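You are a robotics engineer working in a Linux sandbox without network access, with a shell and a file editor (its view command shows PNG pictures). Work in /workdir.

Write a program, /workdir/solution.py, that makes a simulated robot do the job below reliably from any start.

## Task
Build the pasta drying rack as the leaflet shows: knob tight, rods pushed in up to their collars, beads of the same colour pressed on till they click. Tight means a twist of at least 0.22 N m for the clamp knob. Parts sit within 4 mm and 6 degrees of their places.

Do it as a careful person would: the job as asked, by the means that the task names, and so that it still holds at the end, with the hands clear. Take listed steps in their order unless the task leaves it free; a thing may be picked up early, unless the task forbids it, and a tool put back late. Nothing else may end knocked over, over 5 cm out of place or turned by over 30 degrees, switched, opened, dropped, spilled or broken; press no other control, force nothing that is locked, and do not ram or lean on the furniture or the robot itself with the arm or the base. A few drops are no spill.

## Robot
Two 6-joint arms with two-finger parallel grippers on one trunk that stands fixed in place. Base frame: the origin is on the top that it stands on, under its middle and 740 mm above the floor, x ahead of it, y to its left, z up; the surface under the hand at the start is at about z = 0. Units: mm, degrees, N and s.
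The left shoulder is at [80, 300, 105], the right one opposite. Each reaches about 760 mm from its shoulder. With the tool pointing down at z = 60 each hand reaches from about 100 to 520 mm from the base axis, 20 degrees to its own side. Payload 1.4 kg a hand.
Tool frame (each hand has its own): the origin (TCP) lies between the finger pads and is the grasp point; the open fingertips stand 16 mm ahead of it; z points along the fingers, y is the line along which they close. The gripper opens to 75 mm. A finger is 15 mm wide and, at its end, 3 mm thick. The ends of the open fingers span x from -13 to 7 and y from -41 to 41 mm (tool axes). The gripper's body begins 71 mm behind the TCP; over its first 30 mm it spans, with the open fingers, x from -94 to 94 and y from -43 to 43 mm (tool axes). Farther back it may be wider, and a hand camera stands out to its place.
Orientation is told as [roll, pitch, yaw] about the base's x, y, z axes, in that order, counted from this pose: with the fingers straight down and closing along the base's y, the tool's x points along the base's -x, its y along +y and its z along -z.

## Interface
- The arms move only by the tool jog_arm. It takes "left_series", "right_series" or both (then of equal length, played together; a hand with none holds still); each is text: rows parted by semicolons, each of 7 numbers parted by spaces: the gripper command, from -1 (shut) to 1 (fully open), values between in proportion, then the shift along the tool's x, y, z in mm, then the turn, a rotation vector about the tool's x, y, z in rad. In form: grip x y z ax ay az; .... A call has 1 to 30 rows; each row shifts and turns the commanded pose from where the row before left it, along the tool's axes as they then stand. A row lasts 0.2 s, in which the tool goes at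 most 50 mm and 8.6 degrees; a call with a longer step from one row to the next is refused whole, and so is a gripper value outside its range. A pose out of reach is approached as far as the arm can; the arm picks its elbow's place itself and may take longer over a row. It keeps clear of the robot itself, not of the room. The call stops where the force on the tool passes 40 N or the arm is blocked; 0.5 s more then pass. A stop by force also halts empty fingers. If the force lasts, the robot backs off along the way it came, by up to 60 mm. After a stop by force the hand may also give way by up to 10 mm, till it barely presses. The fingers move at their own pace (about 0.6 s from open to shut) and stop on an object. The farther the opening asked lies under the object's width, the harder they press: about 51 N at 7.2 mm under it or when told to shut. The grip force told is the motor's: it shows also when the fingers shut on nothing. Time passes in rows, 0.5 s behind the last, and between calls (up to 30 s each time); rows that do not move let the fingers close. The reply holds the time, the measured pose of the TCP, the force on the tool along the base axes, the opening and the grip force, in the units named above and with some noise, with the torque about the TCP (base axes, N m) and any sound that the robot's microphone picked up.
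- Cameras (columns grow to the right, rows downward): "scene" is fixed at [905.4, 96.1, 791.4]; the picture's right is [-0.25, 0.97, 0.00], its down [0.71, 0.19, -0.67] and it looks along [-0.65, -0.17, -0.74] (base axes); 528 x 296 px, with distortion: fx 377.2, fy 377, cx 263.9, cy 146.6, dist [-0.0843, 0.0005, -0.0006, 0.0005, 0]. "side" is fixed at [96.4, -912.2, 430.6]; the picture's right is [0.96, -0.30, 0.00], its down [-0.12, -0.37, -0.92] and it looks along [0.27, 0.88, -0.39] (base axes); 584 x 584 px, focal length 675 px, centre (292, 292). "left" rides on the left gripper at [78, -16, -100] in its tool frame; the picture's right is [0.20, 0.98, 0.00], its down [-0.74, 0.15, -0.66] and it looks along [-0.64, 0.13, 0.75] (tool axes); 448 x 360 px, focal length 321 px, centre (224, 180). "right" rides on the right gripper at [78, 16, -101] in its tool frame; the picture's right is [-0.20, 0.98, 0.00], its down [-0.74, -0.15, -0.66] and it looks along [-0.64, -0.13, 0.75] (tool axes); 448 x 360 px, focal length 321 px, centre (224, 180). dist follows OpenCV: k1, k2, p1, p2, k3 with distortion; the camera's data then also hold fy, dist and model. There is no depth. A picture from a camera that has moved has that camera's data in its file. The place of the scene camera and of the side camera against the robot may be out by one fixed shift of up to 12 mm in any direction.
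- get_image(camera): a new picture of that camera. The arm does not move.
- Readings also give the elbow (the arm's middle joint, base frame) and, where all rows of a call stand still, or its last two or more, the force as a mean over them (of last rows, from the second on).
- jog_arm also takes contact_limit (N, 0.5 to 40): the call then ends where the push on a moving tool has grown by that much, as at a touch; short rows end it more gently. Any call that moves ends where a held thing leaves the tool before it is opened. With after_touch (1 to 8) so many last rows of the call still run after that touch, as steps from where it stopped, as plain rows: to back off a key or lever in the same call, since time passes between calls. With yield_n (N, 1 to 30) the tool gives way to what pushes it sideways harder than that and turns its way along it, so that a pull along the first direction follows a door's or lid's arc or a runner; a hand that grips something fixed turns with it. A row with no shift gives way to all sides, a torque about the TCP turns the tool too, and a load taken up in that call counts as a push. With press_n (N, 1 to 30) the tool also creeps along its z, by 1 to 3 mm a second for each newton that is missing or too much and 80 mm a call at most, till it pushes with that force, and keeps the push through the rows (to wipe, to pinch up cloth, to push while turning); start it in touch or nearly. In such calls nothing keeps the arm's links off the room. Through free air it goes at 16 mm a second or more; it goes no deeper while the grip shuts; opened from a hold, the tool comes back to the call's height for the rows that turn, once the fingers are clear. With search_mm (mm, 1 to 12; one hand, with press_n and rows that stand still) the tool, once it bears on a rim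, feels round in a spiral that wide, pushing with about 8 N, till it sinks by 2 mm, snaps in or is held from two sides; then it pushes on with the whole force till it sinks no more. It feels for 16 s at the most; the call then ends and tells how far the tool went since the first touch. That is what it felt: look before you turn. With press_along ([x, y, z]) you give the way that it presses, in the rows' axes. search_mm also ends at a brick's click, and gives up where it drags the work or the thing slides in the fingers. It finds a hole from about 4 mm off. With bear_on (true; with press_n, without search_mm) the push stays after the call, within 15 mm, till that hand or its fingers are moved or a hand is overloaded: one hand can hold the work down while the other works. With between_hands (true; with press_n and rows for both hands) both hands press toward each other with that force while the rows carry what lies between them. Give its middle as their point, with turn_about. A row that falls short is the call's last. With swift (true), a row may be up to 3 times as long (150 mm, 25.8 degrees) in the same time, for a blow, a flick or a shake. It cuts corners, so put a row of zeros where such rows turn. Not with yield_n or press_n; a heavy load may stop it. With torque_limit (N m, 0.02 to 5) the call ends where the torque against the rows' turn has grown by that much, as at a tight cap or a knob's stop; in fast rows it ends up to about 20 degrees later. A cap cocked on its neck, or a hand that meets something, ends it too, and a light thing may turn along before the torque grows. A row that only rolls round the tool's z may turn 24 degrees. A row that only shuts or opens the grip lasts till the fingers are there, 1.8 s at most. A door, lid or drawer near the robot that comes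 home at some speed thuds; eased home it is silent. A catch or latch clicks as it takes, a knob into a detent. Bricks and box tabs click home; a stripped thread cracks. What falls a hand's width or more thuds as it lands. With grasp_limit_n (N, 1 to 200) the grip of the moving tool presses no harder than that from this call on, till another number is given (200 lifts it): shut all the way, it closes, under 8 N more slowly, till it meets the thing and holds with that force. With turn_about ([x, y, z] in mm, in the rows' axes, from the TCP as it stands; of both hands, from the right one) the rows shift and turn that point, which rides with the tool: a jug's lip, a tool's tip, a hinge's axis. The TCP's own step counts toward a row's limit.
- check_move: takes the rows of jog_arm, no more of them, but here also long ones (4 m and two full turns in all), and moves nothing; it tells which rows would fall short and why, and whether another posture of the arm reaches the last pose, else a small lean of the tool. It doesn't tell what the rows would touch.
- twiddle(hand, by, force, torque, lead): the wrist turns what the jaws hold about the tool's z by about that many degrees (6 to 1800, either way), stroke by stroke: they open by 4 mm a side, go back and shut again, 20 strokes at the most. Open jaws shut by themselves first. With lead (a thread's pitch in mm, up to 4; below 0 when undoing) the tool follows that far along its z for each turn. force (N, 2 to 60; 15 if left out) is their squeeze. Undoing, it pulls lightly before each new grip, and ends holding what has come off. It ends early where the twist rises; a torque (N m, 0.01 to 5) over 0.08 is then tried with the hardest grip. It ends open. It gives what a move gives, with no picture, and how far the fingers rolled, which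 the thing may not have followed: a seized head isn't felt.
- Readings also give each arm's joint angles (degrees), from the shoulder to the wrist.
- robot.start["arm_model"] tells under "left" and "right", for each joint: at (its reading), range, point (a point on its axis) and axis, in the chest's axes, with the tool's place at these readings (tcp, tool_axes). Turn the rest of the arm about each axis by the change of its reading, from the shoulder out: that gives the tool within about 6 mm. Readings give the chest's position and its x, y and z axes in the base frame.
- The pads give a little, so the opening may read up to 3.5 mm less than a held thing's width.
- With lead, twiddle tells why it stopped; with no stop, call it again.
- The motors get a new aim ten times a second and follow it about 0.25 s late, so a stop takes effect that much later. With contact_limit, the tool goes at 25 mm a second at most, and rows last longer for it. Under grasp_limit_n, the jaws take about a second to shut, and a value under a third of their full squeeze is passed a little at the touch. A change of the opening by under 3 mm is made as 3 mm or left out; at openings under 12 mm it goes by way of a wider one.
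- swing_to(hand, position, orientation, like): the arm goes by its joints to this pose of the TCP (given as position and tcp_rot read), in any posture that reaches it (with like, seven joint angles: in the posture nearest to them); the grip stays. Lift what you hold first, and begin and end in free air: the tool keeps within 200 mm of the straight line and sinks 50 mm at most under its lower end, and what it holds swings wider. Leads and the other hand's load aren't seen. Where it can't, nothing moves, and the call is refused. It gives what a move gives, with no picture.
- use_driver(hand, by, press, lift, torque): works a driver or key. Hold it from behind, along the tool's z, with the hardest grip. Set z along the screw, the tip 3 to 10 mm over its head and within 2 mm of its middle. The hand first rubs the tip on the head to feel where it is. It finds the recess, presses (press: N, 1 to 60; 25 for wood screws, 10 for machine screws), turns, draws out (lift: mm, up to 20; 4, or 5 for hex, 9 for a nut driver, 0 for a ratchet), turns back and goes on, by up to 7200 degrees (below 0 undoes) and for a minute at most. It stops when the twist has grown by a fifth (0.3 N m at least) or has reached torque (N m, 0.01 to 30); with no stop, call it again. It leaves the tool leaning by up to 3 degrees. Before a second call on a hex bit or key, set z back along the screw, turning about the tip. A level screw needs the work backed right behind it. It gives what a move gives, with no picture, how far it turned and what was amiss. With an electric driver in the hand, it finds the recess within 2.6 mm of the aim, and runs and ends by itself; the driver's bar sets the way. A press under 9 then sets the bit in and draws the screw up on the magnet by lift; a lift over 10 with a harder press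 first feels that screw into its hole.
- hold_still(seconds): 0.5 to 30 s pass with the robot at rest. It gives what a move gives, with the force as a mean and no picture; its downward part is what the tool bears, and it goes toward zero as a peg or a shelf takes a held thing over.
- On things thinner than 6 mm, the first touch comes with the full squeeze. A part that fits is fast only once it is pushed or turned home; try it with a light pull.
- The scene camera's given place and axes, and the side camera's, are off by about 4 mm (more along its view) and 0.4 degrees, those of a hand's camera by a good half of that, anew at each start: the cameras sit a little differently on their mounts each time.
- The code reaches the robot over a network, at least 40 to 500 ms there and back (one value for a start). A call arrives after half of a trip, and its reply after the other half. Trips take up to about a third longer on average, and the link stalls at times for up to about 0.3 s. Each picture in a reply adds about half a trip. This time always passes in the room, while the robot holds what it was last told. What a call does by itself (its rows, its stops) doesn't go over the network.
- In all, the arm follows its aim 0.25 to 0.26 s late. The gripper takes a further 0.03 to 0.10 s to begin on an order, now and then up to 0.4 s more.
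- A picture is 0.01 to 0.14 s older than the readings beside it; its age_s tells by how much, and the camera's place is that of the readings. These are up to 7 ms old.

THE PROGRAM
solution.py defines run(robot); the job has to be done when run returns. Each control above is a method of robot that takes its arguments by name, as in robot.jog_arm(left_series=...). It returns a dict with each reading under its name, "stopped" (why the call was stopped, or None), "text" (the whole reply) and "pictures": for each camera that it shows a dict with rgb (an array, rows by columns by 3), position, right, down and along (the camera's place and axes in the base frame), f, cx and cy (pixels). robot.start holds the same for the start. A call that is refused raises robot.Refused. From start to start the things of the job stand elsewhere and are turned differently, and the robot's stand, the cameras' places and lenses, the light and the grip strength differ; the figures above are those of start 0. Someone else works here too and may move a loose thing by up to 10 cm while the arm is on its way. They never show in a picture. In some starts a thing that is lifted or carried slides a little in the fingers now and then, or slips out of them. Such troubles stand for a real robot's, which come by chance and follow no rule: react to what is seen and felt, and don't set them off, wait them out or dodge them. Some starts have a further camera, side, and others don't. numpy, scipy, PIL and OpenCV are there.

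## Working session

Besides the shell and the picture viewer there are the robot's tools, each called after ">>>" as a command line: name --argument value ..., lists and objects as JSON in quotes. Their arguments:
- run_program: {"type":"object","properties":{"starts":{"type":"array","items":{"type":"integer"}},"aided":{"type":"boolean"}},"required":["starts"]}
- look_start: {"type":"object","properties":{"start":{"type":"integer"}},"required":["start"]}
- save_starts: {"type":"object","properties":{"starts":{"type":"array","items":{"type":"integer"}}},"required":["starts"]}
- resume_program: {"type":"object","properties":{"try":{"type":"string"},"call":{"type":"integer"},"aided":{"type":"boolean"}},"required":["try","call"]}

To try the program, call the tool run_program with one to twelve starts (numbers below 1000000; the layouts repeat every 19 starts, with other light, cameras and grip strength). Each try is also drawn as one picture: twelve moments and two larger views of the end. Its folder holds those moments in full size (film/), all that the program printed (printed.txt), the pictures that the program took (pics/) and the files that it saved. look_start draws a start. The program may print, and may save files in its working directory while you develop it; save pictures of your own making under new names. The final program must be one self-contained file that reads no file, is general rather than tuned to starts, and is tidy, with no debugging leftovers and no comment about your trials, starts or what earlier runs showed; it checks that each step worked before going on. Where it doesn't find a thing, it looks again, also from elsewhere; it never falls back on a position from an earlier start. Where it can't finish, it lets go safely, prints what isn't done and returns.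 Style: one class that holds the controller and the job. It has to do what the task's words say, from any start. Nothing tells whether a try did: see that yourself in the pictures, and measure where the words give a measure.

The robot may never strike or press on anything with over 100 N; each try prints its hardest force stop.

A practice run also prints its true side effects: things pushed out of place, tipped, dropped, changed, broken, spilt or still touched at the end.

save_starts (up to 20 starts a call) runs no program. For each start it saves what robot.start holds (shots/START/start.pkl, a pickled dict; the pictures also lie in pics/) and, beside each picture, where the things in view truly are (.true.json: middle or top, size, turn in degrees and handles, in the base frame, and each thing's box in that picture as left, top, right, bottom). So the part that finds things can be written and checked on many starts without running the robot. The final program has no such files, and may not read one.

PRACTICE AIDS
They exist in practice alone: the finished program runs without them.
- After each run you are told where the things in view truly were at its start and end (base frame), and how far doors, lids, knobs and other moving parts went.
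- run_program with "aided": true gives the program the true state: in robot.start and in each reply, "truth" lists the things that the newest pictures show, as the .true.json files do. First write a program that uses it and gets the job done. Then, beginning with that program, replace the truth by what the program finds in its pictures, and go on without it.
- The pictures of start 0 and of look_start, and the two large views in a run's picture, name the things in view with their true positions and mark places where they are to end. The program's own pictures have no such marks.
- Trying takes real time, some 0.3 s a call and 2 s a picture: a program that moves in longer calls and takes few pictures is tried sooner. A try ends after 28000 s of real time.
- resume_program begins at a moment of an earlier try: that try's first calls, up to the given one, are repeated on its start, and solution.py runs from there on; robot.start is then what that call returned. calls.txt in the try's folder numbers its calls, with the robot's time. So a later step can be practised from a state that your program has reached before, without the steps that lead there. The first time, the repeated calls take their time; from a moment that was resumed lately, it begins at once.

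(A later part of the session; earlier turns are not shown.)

View /workdir/v/a.png

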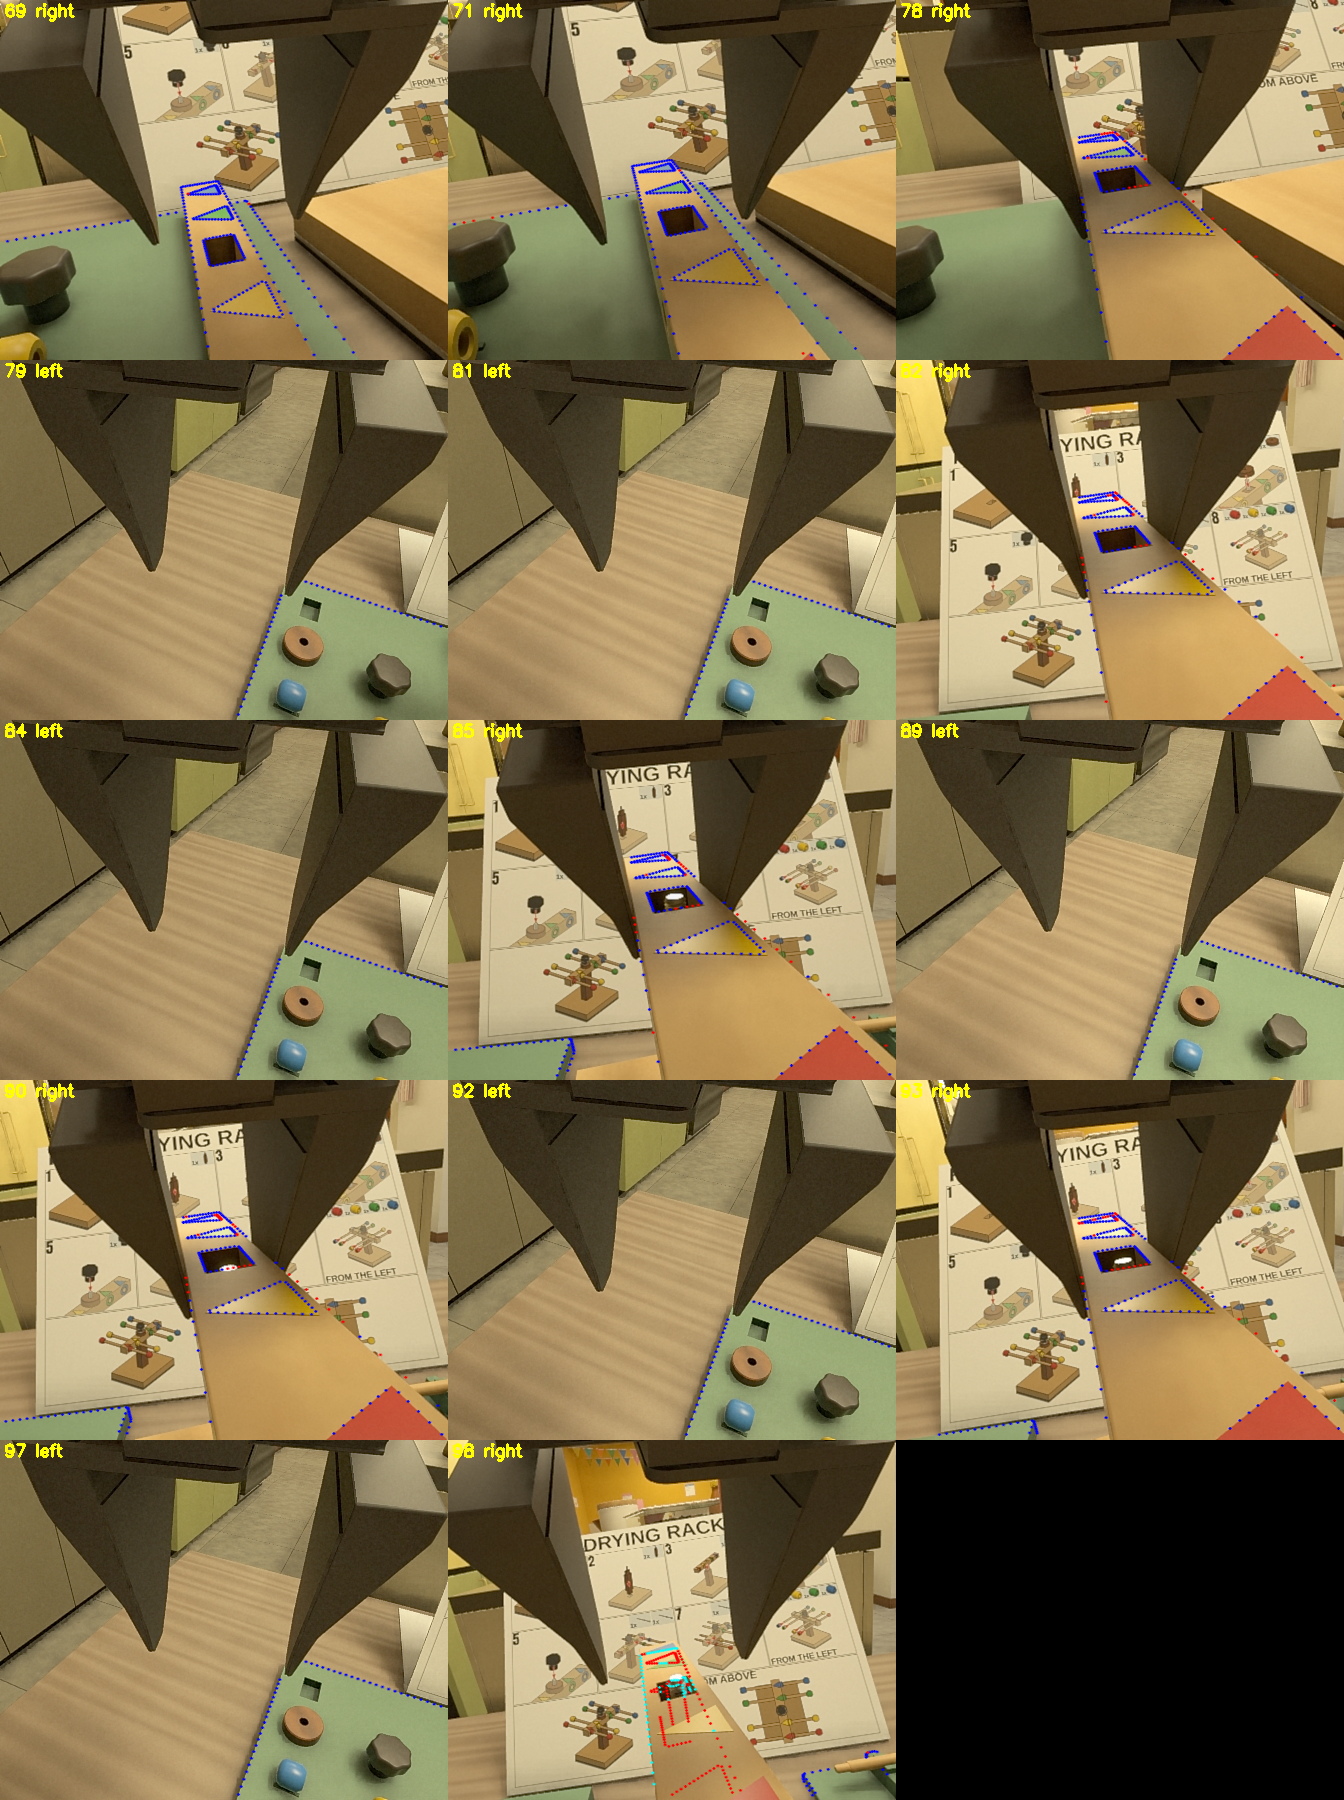

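```bash
cd /workdir && wc -l src/*.py *.py && cat src/a_geom.py src/c_parts.py
```

```text
   316 src/a_geom.py
   179 src/b_vision.py
   159 src/c_parts.py
    99 src/d_arm.py
   274 src/e_see.py
   189 src/f_move.py
    73 src/g_find.py
    93 src/h_hands.py
     5 src/j_job.py
     4 src/z_run.py
    25 dev.py
    71 devh.py
    31 ex1.py
    18 ex2.py
    29 ex3.py
    24 ex4.py
    12 ex5.py
    33 ex6.py
    34 ex7.py
    77 ex_head.py
    40 kin.py
     7 lib.py
    15 mont.py
    41 off.py
    18 sh.py
    55 shapes_dev.py
  1496 solution.py
     7 sv.py
    11 t1.py
    20 t10.py
     9 t11.py
    10 t12.py
    19 t13.py
     6 t14.py
    19 t15.py
    19 t16.py
    24 t17.py
    31 t18.py
     8 t19.py
    22 t2.py
    14 t20.py
     4 t21.py
    16 t22.py
    13 t23.py
    42 t3.py
    22 t4.py
    36 t5.py
    36 t5b.py
    25 t6.py
    12 t7.py
    64 t8.py
    52 t9.py
  3958 total
"""Builds the pasta drying rack: post, beam, disc, knob, four rods and four beads."""
from functools import lru_cache
from itertools import product
from types import SimpleNamespace

import cv2
import numpy as np
from scipy.linalg import block_diag
from scipy.sparse.csgraph import dijkstra
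from scipy.spatial import ConvexHull
from scipy.spatial.transform import Rotation

X, Y, Z = np.eye(3)
TOOL_DOWN = np.diag([-1.0, 1.0, -1.0])
PAINTS = ("any", "tray", "wood", "brown", "dark", "paper", "red", "yellow", "green", "blue")


# ---------------------------------------------------------------- poses (4 x 4, mm)

def unit(v):
    v = np.asarray(v, float)
    return v / np.maximum(np.linalg.norm(v, axis=-1, keepdims=True), 1e-12)


def rot(vector):
    """Rotation matrix of a rotation vector in radians."""
    return cv2.Rodrigues(np.asarray(vector, float))[0]


def spin(axis, degrees):
    return rot(unit(axis) * np.radians(degrees))


def rotvec(R):
    if R.trace() < -0.9:
        return Rotation.from_matrix(R).as_rotvec()
    skew = np.array([R[2, 1] - R[1, 2], R[0, 2] - R[2, 0], R[1, 0] - R[0, 1]])
    return unit(skew) * np.arctan2(np.sqrt(skew @ skew), R.trace() - 1)


def angle(a, b):
    return np.degrees(np.arccos(np.clip(unit(a) @ unit(b), -1, 1)))


def wrap(degrees, period=360.0):
    return (degrees + period / 2) % period - period / 2


def align(a, b):
    """The least rotation that takes direction a to direction b."""
    return spin(np.cross(a, b), angle(a, b))


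def pose(p=(0, 0, 0), R=None):
    T = np.eye(4)
    T[:3, 3] = p
    if R is not None:
        T[:3, :3] = R
    return T


def flat(x, y, z, yaw):
    return pose((x, y, z), spin(Z, yaw))


def yaw_of(T):
    return np.degrees(np.arctan2(T[1, 0], T[0, 0]))


def inv(T):
    return pose(-T[:3, :3].T @ T[:3, 3], T[:3, :3].T)


def apply(T, points):
    return np.asarray(points, float) @ T[:3, :3].T + T[:3, 3]


def nudge(T, step):
    """T shifted and turned along its own axes."""
    return T @ pose(step[:3], rot(step[3:]))


def offset(A, B):
    """The step for which nudge(A, step) is B."""
    D = inv(A) @ B
    return np.r_[D[:3, 3], rotvec(D[:3, :3])]


def adjoint(T):
    """Turns a small step along T's own axes into the same motion told in the base frame."""
    A = block_diag(T[:3, :3], T[:3, :3])
    A[:3, 3:] = np.cross(T[:3, 3], T[:3, :3].T).T
    return A


def doubt(shift, turn):
    """Covariance of a step from its standard deviations in mm and in degrees."""
    return np.diag(np.r_[np.ones(3) * shift, np.radians(np.ones(3) * turn)] ** 2)


def surprise(step, spread):
    return step @ np.linalg.solve(spread, step)


def size_of(step):
    """A step's length in mm and its turn in degrees."""
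    return np.array([np.linalg.norm(step[:3]), np.degrees(np.linalg.norm(step[3:]))])


def shifted(T, v):
    return pose(v) @ T


def turned(T, R, pivot):
    """T turned by R about a point of the base frame."""
    return pose(pivot - R @ pivot, R) @ T


def blend(A, B, share):
    step = rotvec(A[:3, :3].T @ B[:3, :3]) * share
    return pose(A[:3, 3] + share * (B[:3, 3] - A[:3, 3]), A[:3, :3] @ rot(step))


def heading(yaw, lean, roll=0.0):
    """Tool axes with the fingers leaning from straight down toward the compass direction yaw."""
    return spin(Z, yaw) @ spin(Y, -lean) @ spin(X, roll) @ TOOL_DOWN


# ---------------------------------------------------------------- shapes

def new_shape(paint="any"):
    """Convex solids (as planes) with a cloud of their surface points, sharp edges and round surfaces."""
    return SimpleNamespace(solids=[], cloud=np.zeros((0, 3)), centre=np.zeros(3), radius=0.0,
                           paint=PAINTS.index(paint), edges=np.zeros((0, 16)), rounds=np.zeros((0, 10)))


def add_solid(shape, corners, spacing=5.0):
    hull = ConvexHull(corners)
    shape.solids.append(np.unique(hull.equations.round(4), axis=0))
    points = [hull.points[hull.vertices]]
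    for face, corner in product(range(len(hull.simplices)), range(3)):
        if hull.equations[face, :3] @ hull.equations[hull.neighbors[face, corner], :3] < 0.9999:
            a, b = hull.points[np.delete(hull.simplices[face], corner)]
            points.append(np.linspace(a, b, int(np.linalg.norm(b - a) / spacing) + 2))
    points = np.vstack(points)
    shape.cloud = np.vstack([shape.cloud, points[np.unique(points // (0.7 * spacing), axis=0, return_index=True)[1]]])
    shape.low, shape.high = shape.cloud.min(0), shape.cloud.max(0)
    shape.centre, shape.radius = (shape.low + shape.high) / 2, np.linalg.norm(shape.high - shape.low) / 2


def add_edge_points(shape, paint, *columns):
    """Columns: point, tangent, the normals of the two faces, the side on which the paint lies."""
    rows = np.hstack(np.broadcast_arrays(*columns))
    shape.edges = np.vstack([shape.edges, np.c_[rows, np.full(len(rows), PAINTS.index(paint))]])


def add_edge(shape, paint, a, b, face_a, face_b, inward):
    a, b = np.asarray(a, float), np.asarray(b, float)
    length = np.linalg.norm(b - a)
    end = min(1.5 / length, 0.2)
    points = a + np.linspace(end, 1 - end, int(np.clip(length / 2, 3, 36)))[:, None] * (b - a)
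    add_edge_points(shape, paint, points, unit(b - a), face_a, face_b, inward)


def add_outline(shape, paint, corners, normal, inside=True):
    """A mark or a hole on a flat face; the paint lies inside or outside of it."""
    corners = np.asarray(corners, float)
    for a, b in zip(corners, np.roll(corners, -1, axis=0)):
        across = unit(np.cross(normal, b - a))
        across *= np.sign(across @ (corners.mean(0) - a)) * (1 if inside else -1)
        add_edge(shape, paint, a, b, normal, normal, across)


def add_box(shape, paint, low, high, bottom=True):
    ends = np.array([low, high], float)
    add_solid(shape, grid(*ends.T))
    for k in range(3):
        i, j = (k + 1) % 3, (k + 2) % 3
        for si, sj in ((0, 0), (0, 1), (1, 0), (1, 1)):
            a, b = ends.copy()
            a[i] = b[i] = ends[si, i]
            a[j] = b[j] = ends[sj, j]
            faces = np.eye(3)[i] * (2 * si - 1), np.eye(3)[j] * (2 * sj - 1)
            if bottom or max(a[2], b[2]) > ends[0, 2]:
                add_edge(shape, paint, a, b, *faces, -faces[0] - faces[1])


def ring(axis, count):
    u = unit(np.cross(axis, X if abs(axis[0]) < 0.9 else Y))
    turn = np.linspace(0, 2 * np.pi, count, endpoint=False)[:, None]
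    return np.cos(turn) * u + np.sin(turn) * np.cross(axis, u)


def add_circle(shape, paint, centre, axis, radius, inside=True):
    """A round mark or hole on a flat face whose normal is the axis."""
    out = ring(axis, int(np.clip(4 * radius, 14, 48)))
    add_edge_points(shape, paint, centre + radius * out, np.cross(axis, out), axis, axis, -out if inside else out)


def add_lathe(shape, paint, axis, profile, rims=(), soft=()):
    """A convex turned body from (place on the axis, radius) pairs; rims lists its sharp corners, soft its round ones."""
    profile = np.asarray(profile, float)
    add_solid(shape, np.vstack([z * axis + r * ring(axis, 12) for z, r in profile]))
    steps = np.diff(profile, axis=0)
    normals = np.vstack([(0, -1), unit(np.c_[steps[:, 0], -steps[:, 1]]), (0, 1)])
    for start, step, normal in zip(profile, steps, normals[1:]):
        count = int(np.clip(np.hypot(*step) / 1.5, 1, 40))
        for z, r in start + (np.arange(count)[:, None] + 0.5) / count * step:
            shape.rounds = np.vstack([shape.rounds, np.r_[z * axis, axis, r, normal, PAINTS.index(paint)]])
    for i in soft:
        for normal in unit(np.linspace(*normals[i:i + 2], 6)[1:-1]):
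            shape.rounds = np.vstack([shape.rounds, np.r_[profile[i, 0] * axis, axis, profile[i, 1], normal,
                                                          PAINTS.index(paint)]])
    for i in rims:
        z, r = profile[i]
        out = ring(axis, int(np.clip(4 * r, 14, 60)))
        faces = [nr * out + nz * axis for nr, nz in normals[i:i + 2]]
        add_edge_points(shape, paint, z * axis + r * out, np.cross(axis, out), *faces, -faces[0] - faces[1])


def grid(xs, ys, zs):
    return np.stack(np.meshgrid(xs, ys, zs, indexing="ij"), -1).reshape(-1, 3).astype(float)


def rectangle(half_x, half_y, z):
    return grid([-half_x, half_x], [-half_y, half_y], z)[[0, 1, 3, 2]]


def visible_edges(shape, eye):
    """Points on the edges that face the eye, the directions out of their paint, and the paints."""
    E = shape.edges
    sight = unit(eye - E[:, :3])
    across = np.cross(E[:, 3:6], sight)
    across *= -np.sign((across * E[:, 12:15]).sum(1, keepdims=True) + 1e-9)
    keep = np.maximum((sight * E[:, 6:9]).sum(1), (sight * E[:, 9:12]).sum(1)) > 0.1
    keep &= np.linalg.norm(across, axis=1) > 0.15
    rows = [np.c_[E[keep, :3], unit(across[keep]), E[keep, 15]]]
    S = shape.rounds
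    sight, axis = eye - S[:, :3], S[:, 3:6]
    height = (sight * axis).sum(1)
    side = sight - height[:, None] * axis
    cosine = (S[:, 6] - S[:, 8] * height / S[:, 7]) / np.maximum(np.linalg.norm(side, axis=1), 1e-6)
    keep = np.abs(cosine) < 0.97
    S, axis, side, cosine = S[keep], axis[keep], unit(side[keep]), cosine[keep, None]
    for sign in (1, -1):
        out = cosine * side + sign * np.sqrt(1 - cosine ** 2) * np.cross(axis, side)
        rows.append(np.c_[S[:, :3] + S[:, 6:7] * out, S[:, 7:8] * out + S[:, 8:9] * axis, S[:, 9]])
    rows = np.vstack(rows)
    return rows[:, :3], rows[:, 3:6], rows[:, 6].astype(int)


def hidden(eye, points, blockers):
    """Which points lie behind one of the blockers, given as (shape, pose, margin)."""
    result = np.zeros(len(points), bool)
    for shape, T, margin in blockers:
        start, rays = apply(inv(T), eye), (points - eye) @ T[:3, :3]
        share = np.clip(rays @ (shape.centre - start) / (rays * rays).sum(1), 0, 1)[:, None]
        if not (np.linalg.norm(start + share * rays - shape.centre, axis=1) < shape.radius + 2).any():
            continue
        for planes in shape.solids:
            height = planes[:, :3] @ start + planes[:, 3] - margin
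            slope = rays @ planes[:, :3].T
            slope[np.abs(slope) < 1e-9] = 1e-9
            cross = -height / slope
            enter = np.maximum(np.where(slope < 0, cross, 0).max(1), 0)
            leave = np.minimum(np.where(slope > 0, cross, 1).min(1), 1)
            result |= enter < leave
    return result


def gap_between(first, second, limit):
    """About how far two bodies, given as (shape, pose), are apart, as far as that is under the limit."""
    centres = [apply(T, shape.centre) for shape, T in (first, second)]
    if np.linalg.norm(centres[0] - centres[1]) > first[0].radius + second[0].radius + limit:
        return limit
    for (shape, T), (other, U) in ((first, second), (second, first)):
        points = apply(inv(T) @ U, other.cloud)
        points = points[((points > shape.low - max(limit, 0)) & (points < shape.high + max(limit, 0))).all(1)]
        if len(points):
            limit = min(limit, *((points @ planes[:, :3].T + planes[:, 3]).max(1).min() for planes in shape.solids))
    return limit


# ---------------------------------------------------------------- pictures

def project(view, points):
    local = apply(inv(view.T), points)
    depth = np.maximum(local[..., 2:], 1e-3)
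    return local[..., :2] / depth * view.f + view.centre


def in_frame(view, pixels, border=2):
    height, width = view.rgb.shape[:2]
    return ((pixels >= border) & (pixels <= (width - 1 - border, height - 1 - border))).all(-1)


def ray(view, pixel):
    pixel = np.asarray(pixel, float)
    local = np.concatenate([(pixel - view.centre) / view.f, np.ones(pixel.shape[:-1] + (1,))], axis=-1)
    return unit(local @ view.T[:3, :3].T)


def on_level(view, pixel, z):
    """Where the sight line of a pixel meets the level z."""
    sight = ray(view, pixel)
    return view.T[:3, 3] + sight * (z - view.T[2, 3]) / np.minimum(sight[..., 2:], -1e-3)


def sample(image, pixels):
    """Interpolated values of an image at an array of pixel places."""
    places = np.clip(pixels, -9, 9999).astype(np.float32).reshape(-1, 1, 2)
    parts = [cv2.remap(image, places[i:i + 30000], None, cv2.INTER_LINEAR, borderMode=cv2.BORDER_REPLICATE)
             for i in range(0, len(places), 30000)]
    values = np.concatenate(parts) if parts else np.zeros(0, np.float32)
    return values.reshape(pixels.shape[:-1] + image.shape[2:])



# ---------------------------------------------------------------- the parts (sizes in mm)

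HOLES = {"red": -88.0, "yellow": -42.0, "green": 42.0, "blue": 88.0}
BASE_TOP, TRAY_TOP, HOLDER_TOP = 30.0, 16.0, 8.0
POST_FOOT, POST_SHOULDER, POST_NECK, POST_TOP = 24.0, 132.0, 156.0, 181.0
BEAM_HALF = np.array([108.0, 15.0, 13.0])
DISC_TOP, KNOB_TOP = 12.0, 30.0
ROD_TIP, COLLAR_FACE = 120.0, -15.0


def base_shape():
    shape = new_shape("wood")
    add_box(shape, "wood", (-95, -75, 3), (95, 75, BASE_TOP))
    add_outline(shape, "wood", rectangle(14.2, 9.2, BASE_TOP), Z, inside=False)
    return shape


def tray_shape():
    shape = new_shape("tray")
    add_box(shape, "tray", (-120, -120, 0), (120, 120, TRAY_TOP))
    return shape


def holder_shape():
    shape = new_shape("tray")
    add_box(shape, "tray", (-100, -140, 0), (100, 140, HOLDER_TOP))
    for y in (-75, 75):
        add_box(shape, "tray", (-95, y - 4.8, HOLDER_TOP), (95, y + 4.8, 24), bottom=False)
    return shape


def leaflet_shape():
    """The leaning sheet and its stand; the origin is the middle of the sheet's foot."""
    shape = new_shape("paper")
    sheet = np.array([(0, -210, 2), (0, 210, 2), (111, 210, 265), (111, -210, 265)], float)
    add_solid(shape, np.vstack([sheet, grid(193, [-210, 210], 0)]), 10)
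    add_outline(shape, "paper", sheet, unit((-265, 0, 111)))
    return shape


def post_shape():
    shape = new_shape("brown")
    add_box(shape, "brown", (-13.7, -8.7, 0), (13.7, 8.7, POST_FOOT))
    add_box(shape, "brown", (-17.5, -12.7, POST_FOOT), (17.5, 12.7, POST_SHOULDER))
    add_box(shape, "brown", (-12.7, -7.8, POST_SHOULDER), (12.7, 7.8, POST_NECK), bottom=False)
    add_lathe(shape, "any", Z, [(POST_NECK, 3.8), (POST_TOP - 1, 3.8), (POST_TOP, 3)], [2])
    return shape


def beam_shape():
    """x runs from the red hole to the blue one; the rings are on the -y side."""
    shape = new_shape("wood")
    side, top = BEAM_HALF[1:]
    add_box(shape, "wood", -BEAM_HALF, BEAM_HALF)
    add_outline(shape, "wood", rectangle(13.2, 8.2, top), Z, inside=False)
    for colour, x in HOLES.items():
        add_outline(shape, colour, [(x - 11, -12, top), (x + 11, -12, top), (x, 12, top)], Z)
        add_circle(shape, colour, np.array([x, -side, 0]), -Y, 11)
        add_circle(shape, "any", np.array([x, -side, 0]), -Y, 5.2)
        add_circle(shape, "wood", np.array([x, side, 0]), Y, 5.2, inside=False)
    return shape


def disc_shape():
    shape = new_shape("brown")
    add_lathe(shape, "brown", Z, [(0, 18.2), (DISC_TOP, 18.2)], [0, 1])
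    add_circle(shape, "brown", DISC_TOP * Z, Z, 4.3, inside=False)
    return shape


def knob_shape():
    shape = new_shape("dark")
    add_lathe(shape, "dark", Z, [(0, 9.7), (16, 9.7)], [0])
    add_lathe(shape, "dark", Z, [(16, 15.6), (KNOB_TOP - 1, 15.6)], [0, 1])
    return shape


def rod_shape(colour):
    """y runs from the head to the tip."""
    shape = new_shape("wood")
    add_lathe(shape, "wood", Y, [(108, 3.8), (ROD_TIP - 1, 3.8), (ROD_TIP, 3)], [2])
    add_lathe(shape, "wood", Y, [(COLLAR_FACE, 5), (108, 5)], [1])
    add_lathe(shape, "wood", Y, [(-96, 5), (-23, 5)])
    add_lathe(shape, colour, Y, [(-22.8, 9.1), (COLLAR_FACE, 9.1)], [0, 1])
    add_lathe(shape, colour, Y, [(-120, 3), (-118, 6.6), (-112.7, 10.8), (-103.6, 10.8), (-97.5, 6.6), (-95.5, 5)],
              soft=range(5))
    return shape


def bead_shape(colour):
    """The bore opens toward -y."""
    shape = new_shape(colour)
    add_lathe(shape, colour, Y, [(-11, 7.3), (-7.5, 10.2), (7.3, 10.2), (11, 6.3)], [0], [1, 2, 3])
    add_circle(shape, colour, -11 * Y, -Y, 4.4, inside=False)
    return shape


@lru_cache(maxsize=None)
def hand_shape(gap, camera=True):
    """The gripper in its tool frame."""
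    shape = new_shape()
    levels = [(16, -5, 6.4, 2.6), (13, -10, 6.5, 3), (-13, -28, 7.4, 6.8), (-30, -40, 8, 13.2), (-48, -76, 9, 20),
              (-49, -94, 11, 22), (-62, -94, 11, 22)]
    for side in (1, -1):
        for part in (levels[:3], levels[2:4], levels[3:5], levels[5:]):
            add_solid(shape, np.vstack([grid([x0, x1], [side * gap / 2, side * (gap / 2 + thick)], z)
                                        for z, x0, x1, thick in part]))
    add_solid(shape, grid([-90, 8], [-45, 45], [-85, -56]), 8)
    add_solid(shape, np.vstack([(-44, 0, z) + 33 * ring(Z, 8) for z in (-85, -190)]), 10)
    if camera:
        add_solid(shape, grid([62, 96], [-33, 33], [-118, -84]), 8)
        add_solid(shape, np.vstack([grid(62, [-22, 22], [-118, -100]), grid(-14, [-10, 10], [-150, -130])]), 10)
    return shape


def finger_outline():
    """The open fingers as their own camera sees them."""
    shape = new_shape()
    for side in (1, -1):
        points = np.array([(6.3, 40.1, 15.1), (7.3, 44.3, -13.1), (8.3, 54.5, -40), (-10.5, 37.9, 12),
                           (-39.8, 37.9, -30), (6.3, 37.9, 15.1)]) * (1, side, 1)
        for a, b, inward in ((0, 1, -side * Y), (1, 2, -side * Y), (3, 4, side * Y), (5, 0, -Z)):
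            add_edge(shape, "any", points[a], points[b], X, X, inward)
    return shape


def tube_shape(a, b, radius):
    shape = new_shape()
    ball = np.vstack([ring(Z, 8), np.eye(3), -np.eye(3), unit(grid(*[[-1, 1]] * 3))]) * radius
    add_solid(shape, np.vstack([a + ball, b + ball]), 15)
    return shape


POINT = tube_shape(np.zeros(3), np.zeros(3), 1)


def grips(points, yaw, leans):
    return [pose(point, heading(yaw, lean)) for lean in leans for point in points]


def new_kind(width, gap, axes, sames, grasps):
    """How a kind of part is handled: its width in the jaws and their opening for it, its axes that the jaws
    square, the turns (about the first axis) that leave it looking the same, and the tool's poses on it, best first."""
    return SimpleNamespace(width=width, gap=gap, axes=axes, sames=[pose(R=spin(axes[0], turn)) for turn in sames],
                           grasps=grasps, liking=lambda T, arm: abs(T[2, 1]) * 12
                           + abs(wrap(yaw_of(T @ pose(R=TOOL_DOWN)) - bearing(arm, T[:3, 3]))) / 30)


APPROACH = 50.0
KINDS = {
    "post": new_kind(25.5, 56, (Z, X), (0, 180), grips([(0, 0, 116)], 0, (25, 32, 40, 18))),
    "beam": new_kind(30, 56, (X, Z), (0,), grips([(0, 0, 7)], 0, (32, 38, 43, 25))),
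    "disc": new_kind(36, 56, (Z,), range(0, 360, 15), grips([(-8, 0, 16.5)], 0, (30, 38))),
    "knob": new_kind(31, 54, (Z,), range(0, 360, 15), grips([(0, 0, 25)], 0, (35, 42, 28))),
    "rod": new_kind(10, 30, (Y,), range(0, 360, 10), grips([(0, -55, 1)], 90, (30, 38, 22))),
    "bead": new_kind(20.5, 40, (Y,), range(0, 360, 10), grips([(0, 6, 9)], -90, (30, 38))),
}
```

```bash
cd /workdir && cat src/d_arm.py src/f_move.py
```

```text
# ---------------------------------------------------------------- the arms

HANDS = ("left", "right")
OTHER = {"left": "right", "right": "left"}
FULL_GAP = 75.0
LINK_MASSES = (1.4, 1.0, 0.45, 0.4, 0.7)
# Joint errors in degrees, by rows: fixed offset, sag for each N m, backlash, and what is new after each move.
JOINT_ERRORS = np.array([[0, -0.2, 0, 0, 0, 0], [0, 0.05, 0.12, 0.1, 0.1, 0],
                         [-0.12, -0.03, -0.02, -0.02, -0.03, -0.02], [0, 0, 0, 0, 0, 0]])
JOINT_DOUBTS = np.array([[0.8, 0.6, 1.3, 3, 3, 2.5], [0.01, 0.08, 0.15, 0.25, 0.4, 0.01], [0.05] * 6,
                         [0.05, 0.05, 0.06, 0.1, 0.1, 0.1]])


def new_arm(model, chest):
    joints = [i for i, (low, high) in enumerate(model["range"]) if high > low]
    points = np.array(model["point"])[joints] + chest
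    tool = pose(np.add(model["tcp"], chest), Rotation.from_matrix(np.array(model["tool_axes"]).T).as_matrix())
    foot = points[0] * (1, 1, 0)
    return SimpleNamespace(
        joints=joints, zero=np.array(model["at"])[joints], limits=np.array(model["range"])[joints].T, points=points,
        axes=unit(np.array(model["axis"])[joints]), tool=tool, foot=foot,
        links=[tube_shape(foot + 20 * Z, foot + 90 * Z, 48), tube_shape(points[1], points[2], 36),
               tube_shape(points[2], points[3], 40), tube_shape(points[3], points[4], 42)],
        errors=JOINT_ERRORS.copy(), shift=np.zeros(3), play=np.zeros(6), q=np.array(model["at"])[joints],
        grip=1.0, held=None)


def chain(arm, q):
    """The tool's pose, a point and the axis of each joint, and how each link has moved from the model."""
    T, links = np.eye(4), []
    for point, turn in zip(arm.points, arm.axes * np.radians(q - arm.zero)[:, None]):
        R = rot(turn)
        T = T @ pose(point - R @ point, R)
        links.append(T)
    links = np.array(links)
    points = np.einsum("kij,kj->ki", links[:, :3, :3], arm.points) + links[:, :3, 3]
    return T @ arm.tool, points, np.einsum("kij,kj->ki", links[:, :3, :3], arm.axes), links


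def error_factors(arm, q):
    """What the rows of the joint errors are multiplied by in this posture."""
    T, points, axes, _ = chain(arm, q)
    centres = np.vstack([(points[1:3] + points[2:4]) / 2, points[4:], points[5] + 50 * T[:3, 2]])
    weights = np.triu(np.ones((6, 5)), -1) * LINK_MASSES * 9.81e-3
    levers = weights @ centres - weights.sum(1, keepdims=True) * points
    return np.array([np.ones(6), (np.cross(levers, -Z) * axes).sum(1), arm.play, np.ones(6)])


def joint_errors(arm, q):
    return (arm.errors * error_factors(arm, q)).sum(0)


def bearing(arm, point):
    """The compass direction of a point as seen from the arm's foot."""
    return np.degrees(np.arctan2(point[1] - arm.foot[1], point[0] - arm.foot[0]))


def solve_joints(arm, T, q=None):
    """The joint angles that put the model's tool at T, found from q on; None where there are none."""
    if q is None:
        turn = bearing(arm, apply(T, apply(inv(arm.tool), arm.points[5])))
        roll = wrap(yaw_of(T @ pose(R=TOOL_DOWN)) - turn)
        q = np.array([turn * arm.axes[0, 2], 10, 90, 55, 90, np.clip(roll, -110, 110) * arm.axes[5, 2]])
    for _ in range(30):
        now, points, axes, _ = chain(arm, q)
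        miss = np.r_[T[:3, 3] - now[:3, 3], 200 * rotvec(T[:3, :3] @ now[:3, :3].T)]
        if miss @ miss < 1e-3:
            return q
        slopes = np.c_[np.cross(axes, now[:3, 3] - points), 200 * axes]
        step = np.degrees(np.linalg.solve(slopes @ slopes.T + 25 * np.eye(6), slopes @ miss))
        q = q + step * min(1, 25 / np.abs(step).max())
    return None


def joint_room(arm, q):
    """How many degrees the nearest joint is from its stop."""
    return -np.inf if q is None else min((q - arm.limits[0]).min(), (arm.limits[1] - q).min())


def tool_reading(reply, hand):
    turn = Rotation.from_euler("xyz", reply[hand + "_tcp_rot"], degrees=True).as_matrix()
    return pose(reply[hand + "_position"], turn @ TOOL_DOWN)


def paced(poses, pace):
    """Poses along the given ones, at most pace mm apart (a degree counts as 6 mm), starting and ending gently."""
    steps = [offset(a, b) for a, b in zip(poses, poses[1:])]
    marks = np.r_[0, np.cumsum([max(*size_of(step) * (1, 6), 1e-6) for step in steps])]
    count = 1
    while True:
        lengths = np.minimum(np.minimum(np.arange(count) + 1, count - np.arange(count)) / 3, 1)
        if lengths.sum() * pace >= marks[-1]:
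            break
        count += 1
    places = np.interp(np.cumsum(lengths) / lengths.sum() * marks[-1], marks, np.arange(len(poses)))
    starts = np.minimum(places.astype(int), len(steps) - 1)
    return [blend(poses[i], poses[i + 1], place - i) for i, place in zip(starts, places)]

    # ------------------------------------------------------------ planning

    def aim(self, hand, T, near=None):
        """The joint readings at which the tool truly is at T, or None where that is out of reach."""
        arm = self.arms[hand]
        q = solve_joints(arm, shifted(T, -arm.shift), near)
        q = None if q is None else q - joint_errors(arm, q)
        return q if joint_room(arm, q) > 1.5 and 12 < q[2] < 132 else None

    def bodies(self, hand, q, gap=None):
        """The arm's foot and links and its gripper in a posture."""
        arm = self.arms[hand]
        T, _, _, links = chain(arm, q + joint_errors(arm, q))
        gripper = hand_shape(round(arm.gap if gap is None else gap))
        return [(shape, shifted(place, arm.shift)) for shape, place in (*zip(arm.links, links), (gripper, T))]

    def carried(self, name, hand):
        parent = self.things[name].parent
        return parent == hand or parent in self.things and self.carried(parent, hand)

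    def obstacles(self, hand, but=()):
        bodies = self.solids([*but, *(name for name in self.things if self.carried(name, hand))])
        return bodies if OTHER[hand] in but else bodies + self.bodies(OTHER[hand], self.arms[OTHER[hand]].q)

    def load(self, hand, T):
        """What the hand holds, with the tool at T."""
        held = self.arms[hand].held
        return [(self.things[held].shape, T @ self.things[held].local)] if held else []

    def clearance(self, hand, q, obstacles, limit, gap=None, load=True):
        """The least distance, up to the limit, of the arm and its load from the obstacles, the table and itself."""
        bodies = self.bodies(hand, q, gap)
        moving = bodies[-1:] + (self.load(hand, bodies[-1][1]) if load else [])
        for body in moving:
            limit = min(limit, apply(body[1], body[0].cloud)[:, 2].min())
            for own in bodies[:2]:
                limit = gap_between(body, own, limit)
        for body, obstacle in product(moving + bodies[1:-1], obstacles):
            limit = gap_between(body, obstacle, limit)
        return limit

    def trouble(self, hand, poses, obstacles, gap):
        """How awkward it is to take the tool through the poses: 0 with room all round, infinite if it can't be."""
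        arm, postures = self.arms[hand], [None]
        for T in poses:
            postures.append(self.aim(hand, T, postures[-1]))
            if postures[-1] is None:
                return np.inf
        room = min(min(joint_room(arm, q), 136 - q[2]) for q in postures[1:])
        clear = min(self.clearance(hand, q, obstacles, 8, gap, False) for q in postures[1:])
        return np.inf if clear < 0.5 else max(12 - room, 0) ** 2 / 10 + (8 - clear) ** 2 / 5

    def route(self, hand, goal, margin):
        """Postures by which the arm gets to the goal posture clear of everything, or None."""
        arm, obstacles = self.arms[hand], self.obstacles(hand)
        ends = [self.clearance(hand, q, obstacles, margin) - 1.5 for q in (arm.q, goal)]
        nodes = [arm.q, goal, (arm.q + goal) / 2]
        nodes += [q - (0, lift, 0, 0, 0, 0) for q in nodes for lift in (7, 15, 28)]
        nodes += [nodes[self.random.integers(len(nodes))] + self.random.normal(size=6) * (22, 14, 14, 18, 12, 30)
                  - (0, 12, 0, 0, 0, 0) for _ in range(70)]
        nodes = nodes[:2] + [q for q in nodes[2:] if joint_room(arm, q) > 4 and 20 < q[2] < 130 and q[1] > -60]
        scale = np.array([6, 6, 5, 3, 2.5, 2])
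        cost = np.linalg.norm((np.array(nodes)[:, None] - nodes) * scale, axis=2) + 40
        free, tried = set(), set()
        while len(tried) < 150:
            lengths, before = dijkstra(cost, indices=0, return_predecessors=True)
            if not np.isfinite(lengths[1]):
                break
            way = [1]
            while way[0]:
                way.insert(0, before[way[0]])
            for a, b in zip(way, way[1:]):
                if (a, b) not in free:
                    tried.add((a, b))
                    if b > 1 and self.clearance(hand, nodes[b], obstacles, margin) < margin:
                        cost[b] = cost[:, b] = np.inf
                        break
                    steps = np.linspace(nodes[a], nodes[b], int(cost[a, b] / 16) + 2)[1:-1]
                    needs = [min(margin, *(ends[i] + 0.12 * np.linalg.norm((q - nodes[i]) * scale) for i in (0, 1)))
                             for q in steps]
                    if any(self.clearance(hand, steps[i], obstacles, margin) < needs[i]
                           for i in self.random.permutation(len(steps))):
                        cost[a, b] = cost[b, a] = np.inf
                        break
                    free.add((a, b))
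            else:
                return [nodes[i] for i in way]
        return None

    # ------------------------------------------------------------ moving

    def drive(self, hand, poses, **options):
        """Leads the tool's command through the poses; the reply also tells whether all were played."""
        arm = self.arms[hand]
        rows = [" ".join(f"{value:.5f}" for value in (arm.grip, *offset(a, b)))
                for a, b in zip([arm.command, *poses], poses)]
        for first in range(0, len(rows), 30):
            reply = self.read(self.robot.jog_arm(**{hand + "_series": ";".join(rows[first:first + 30])}, **options))
            reply["done"] = not reply["stopped"] and "out of reach" not in reply["text"]
            arm.command = poses[-1] if reply["done"] else arm.reading
            if not reply["done"]:
                break
        return reply

    def pause(self, hand, rows=1, **options):
        return self.drive(hand, [self.arms[hand].command] * rows, **options)

    def relax(self, hand):
        """Takes the command back to where the tool is, so that it no longer presses."""
        arm = self.arms[hand]
        return self.drive(hand, paced([arm.command, arm.reading], 15))

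    def swing(self, hand, postures):
        """Goes through postures, straight in the joints."""
        arm = self.arms[hand]
        steps = np.vstack([np.linspace(a, b, 12)[:-1] for a, b in zip(postures, postures[1:])] + postures[-1:])
        reply = self.drive(hand, paced([arm.command] + [chain(arm, q)[0] for q in steps[1:]], 30 if arm.held else 45))
        last = postures[-1] - postures[-2]
        arm.play = np.where(np.abs(last) > 1, np.sign(last), arm.play)
        self.refresh(hand)
        return reply["done"]

    def travel(self, hand, T, margin=14.0):
        """Takes the tool to T on a free way."""
        goal = self.aim(hand, T)
        way = None if goal is None else self.route(hand, goal, margin) or self.route(hand, goal, margin / 2)
        return way is not None and self.swing(hand, way)

    def as_read(self, hand, T):
        """What the motors read with the tool truly at T, near where it is now."""
        arm = self.arms[hand]
        q = solve_joints(arm, shifted(T, -arm.shift), arm.q)
        return T @ inv(arm.true) @ arm.reading if q is None else chain(arm, q - joint_errors(arm, q))[0]

    def move(self, hand, T, pace=15.0, **options):
        """Takes the tool straight to T."""
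        return self.drive(hand, paced([self.arms[hand].command, self.as_read(hand, T)], pace), **options)

    def correct(self, hand, T, pace=15.0, share=1.0, **options):
        """Moves the command by a share of what the tool lacks of T, and so works against friction and load."""
        arm = self.arms[hand]
        goal = nudge(arm.command, share * offset(arm.reading, self.as_read(hand, T)))
        return self.drive(hand, paced([arm.command, goal], pace), **options)

    def settle(self, hand, goal, point=(0, 0, 0), within=0.7, tries=4, free=(0, 0, 0)):
        """Works the joints' friction off until a point of the tool is where it would be at the goal.

        A miss along the direction free counts for less."""
        for _ in range(tries):
            miss = apply(self.place(hand), point) - apply(goal, point)
            if (np.linalg.norm(miss - 0.7 * (miss @ free) * np.asarray(free)) < within
                    and size_of(offset(self.place(hand), goal))[1] < 1.2 * within):
                return True
            if not self.correct(hand, goal, share=0.8)["done"]:
                break
        return False

    def set_gap(self, hand, gap, force=None):
        self.arms[hand].grip = float(np.clip(2 * gap / FULL_GAP - 1, -1, 1))
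        return self.pause(hand, **({"grasp_limit_n": force} if force else {}))

    def go_see(self, hand, points, distance, toward=None, lean=10.0, row=115, extra=()):
        """Takes the camera to where it has the points in sight, as near as may be to the wished direction."""
        arm, points = self.arms[hand], np.atleast_2d(points)
        middle, mount = points.mean(0), self.things[hand + " camera"].local
        toward = bearing(arm, middle) if toward is None else toward
        sight = unit((0, (row - 180) / 321, 1))
        obstacles, failures = self.obstacles(hand) + list(extra), 0
        blockers = [(*body, 0) for body in obstacles if gap_between(body, (POINT, pose(middle)), 12) >= 12]
        choices = sorted(product((0, 12, -12, 25, -25, 45, -45, 70, -70), (0, 10, -10, 20, 32), (1, 1.15, 0.87, 1.35)),
                         key=lambda c: abs(c[0]) + 1.3 * abs(c[1]) + 90 * abs(c[2] - 1))
        for turn, more, scale in choices:
            R = heading(toward + turn, lean + more)
            T = pose(middle - R @ apply(mount, scale * distance * sight), R)
            q = self.aim(hand, T)
            if (q is not None and q[1] > -50 and self.clearance(hand, q, obstacles, 18) >= 18
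                    and hidden((T @ mount)[:3, 3], points, blockers).mean() < 0.3):
                if self.travel(hand, T):
                    return True
                failures += 1
                if failures > 3:
                    break
        return False

    def park(self, hand):
        """Takes the hand up and back, out of the other one's way."""
        way = self.route(hand, self.lookout(hand, -10), 14) or self.route(hand, self.lookout(hand, -10), 5)
        return way is not None and self.swing(hand, way)
```

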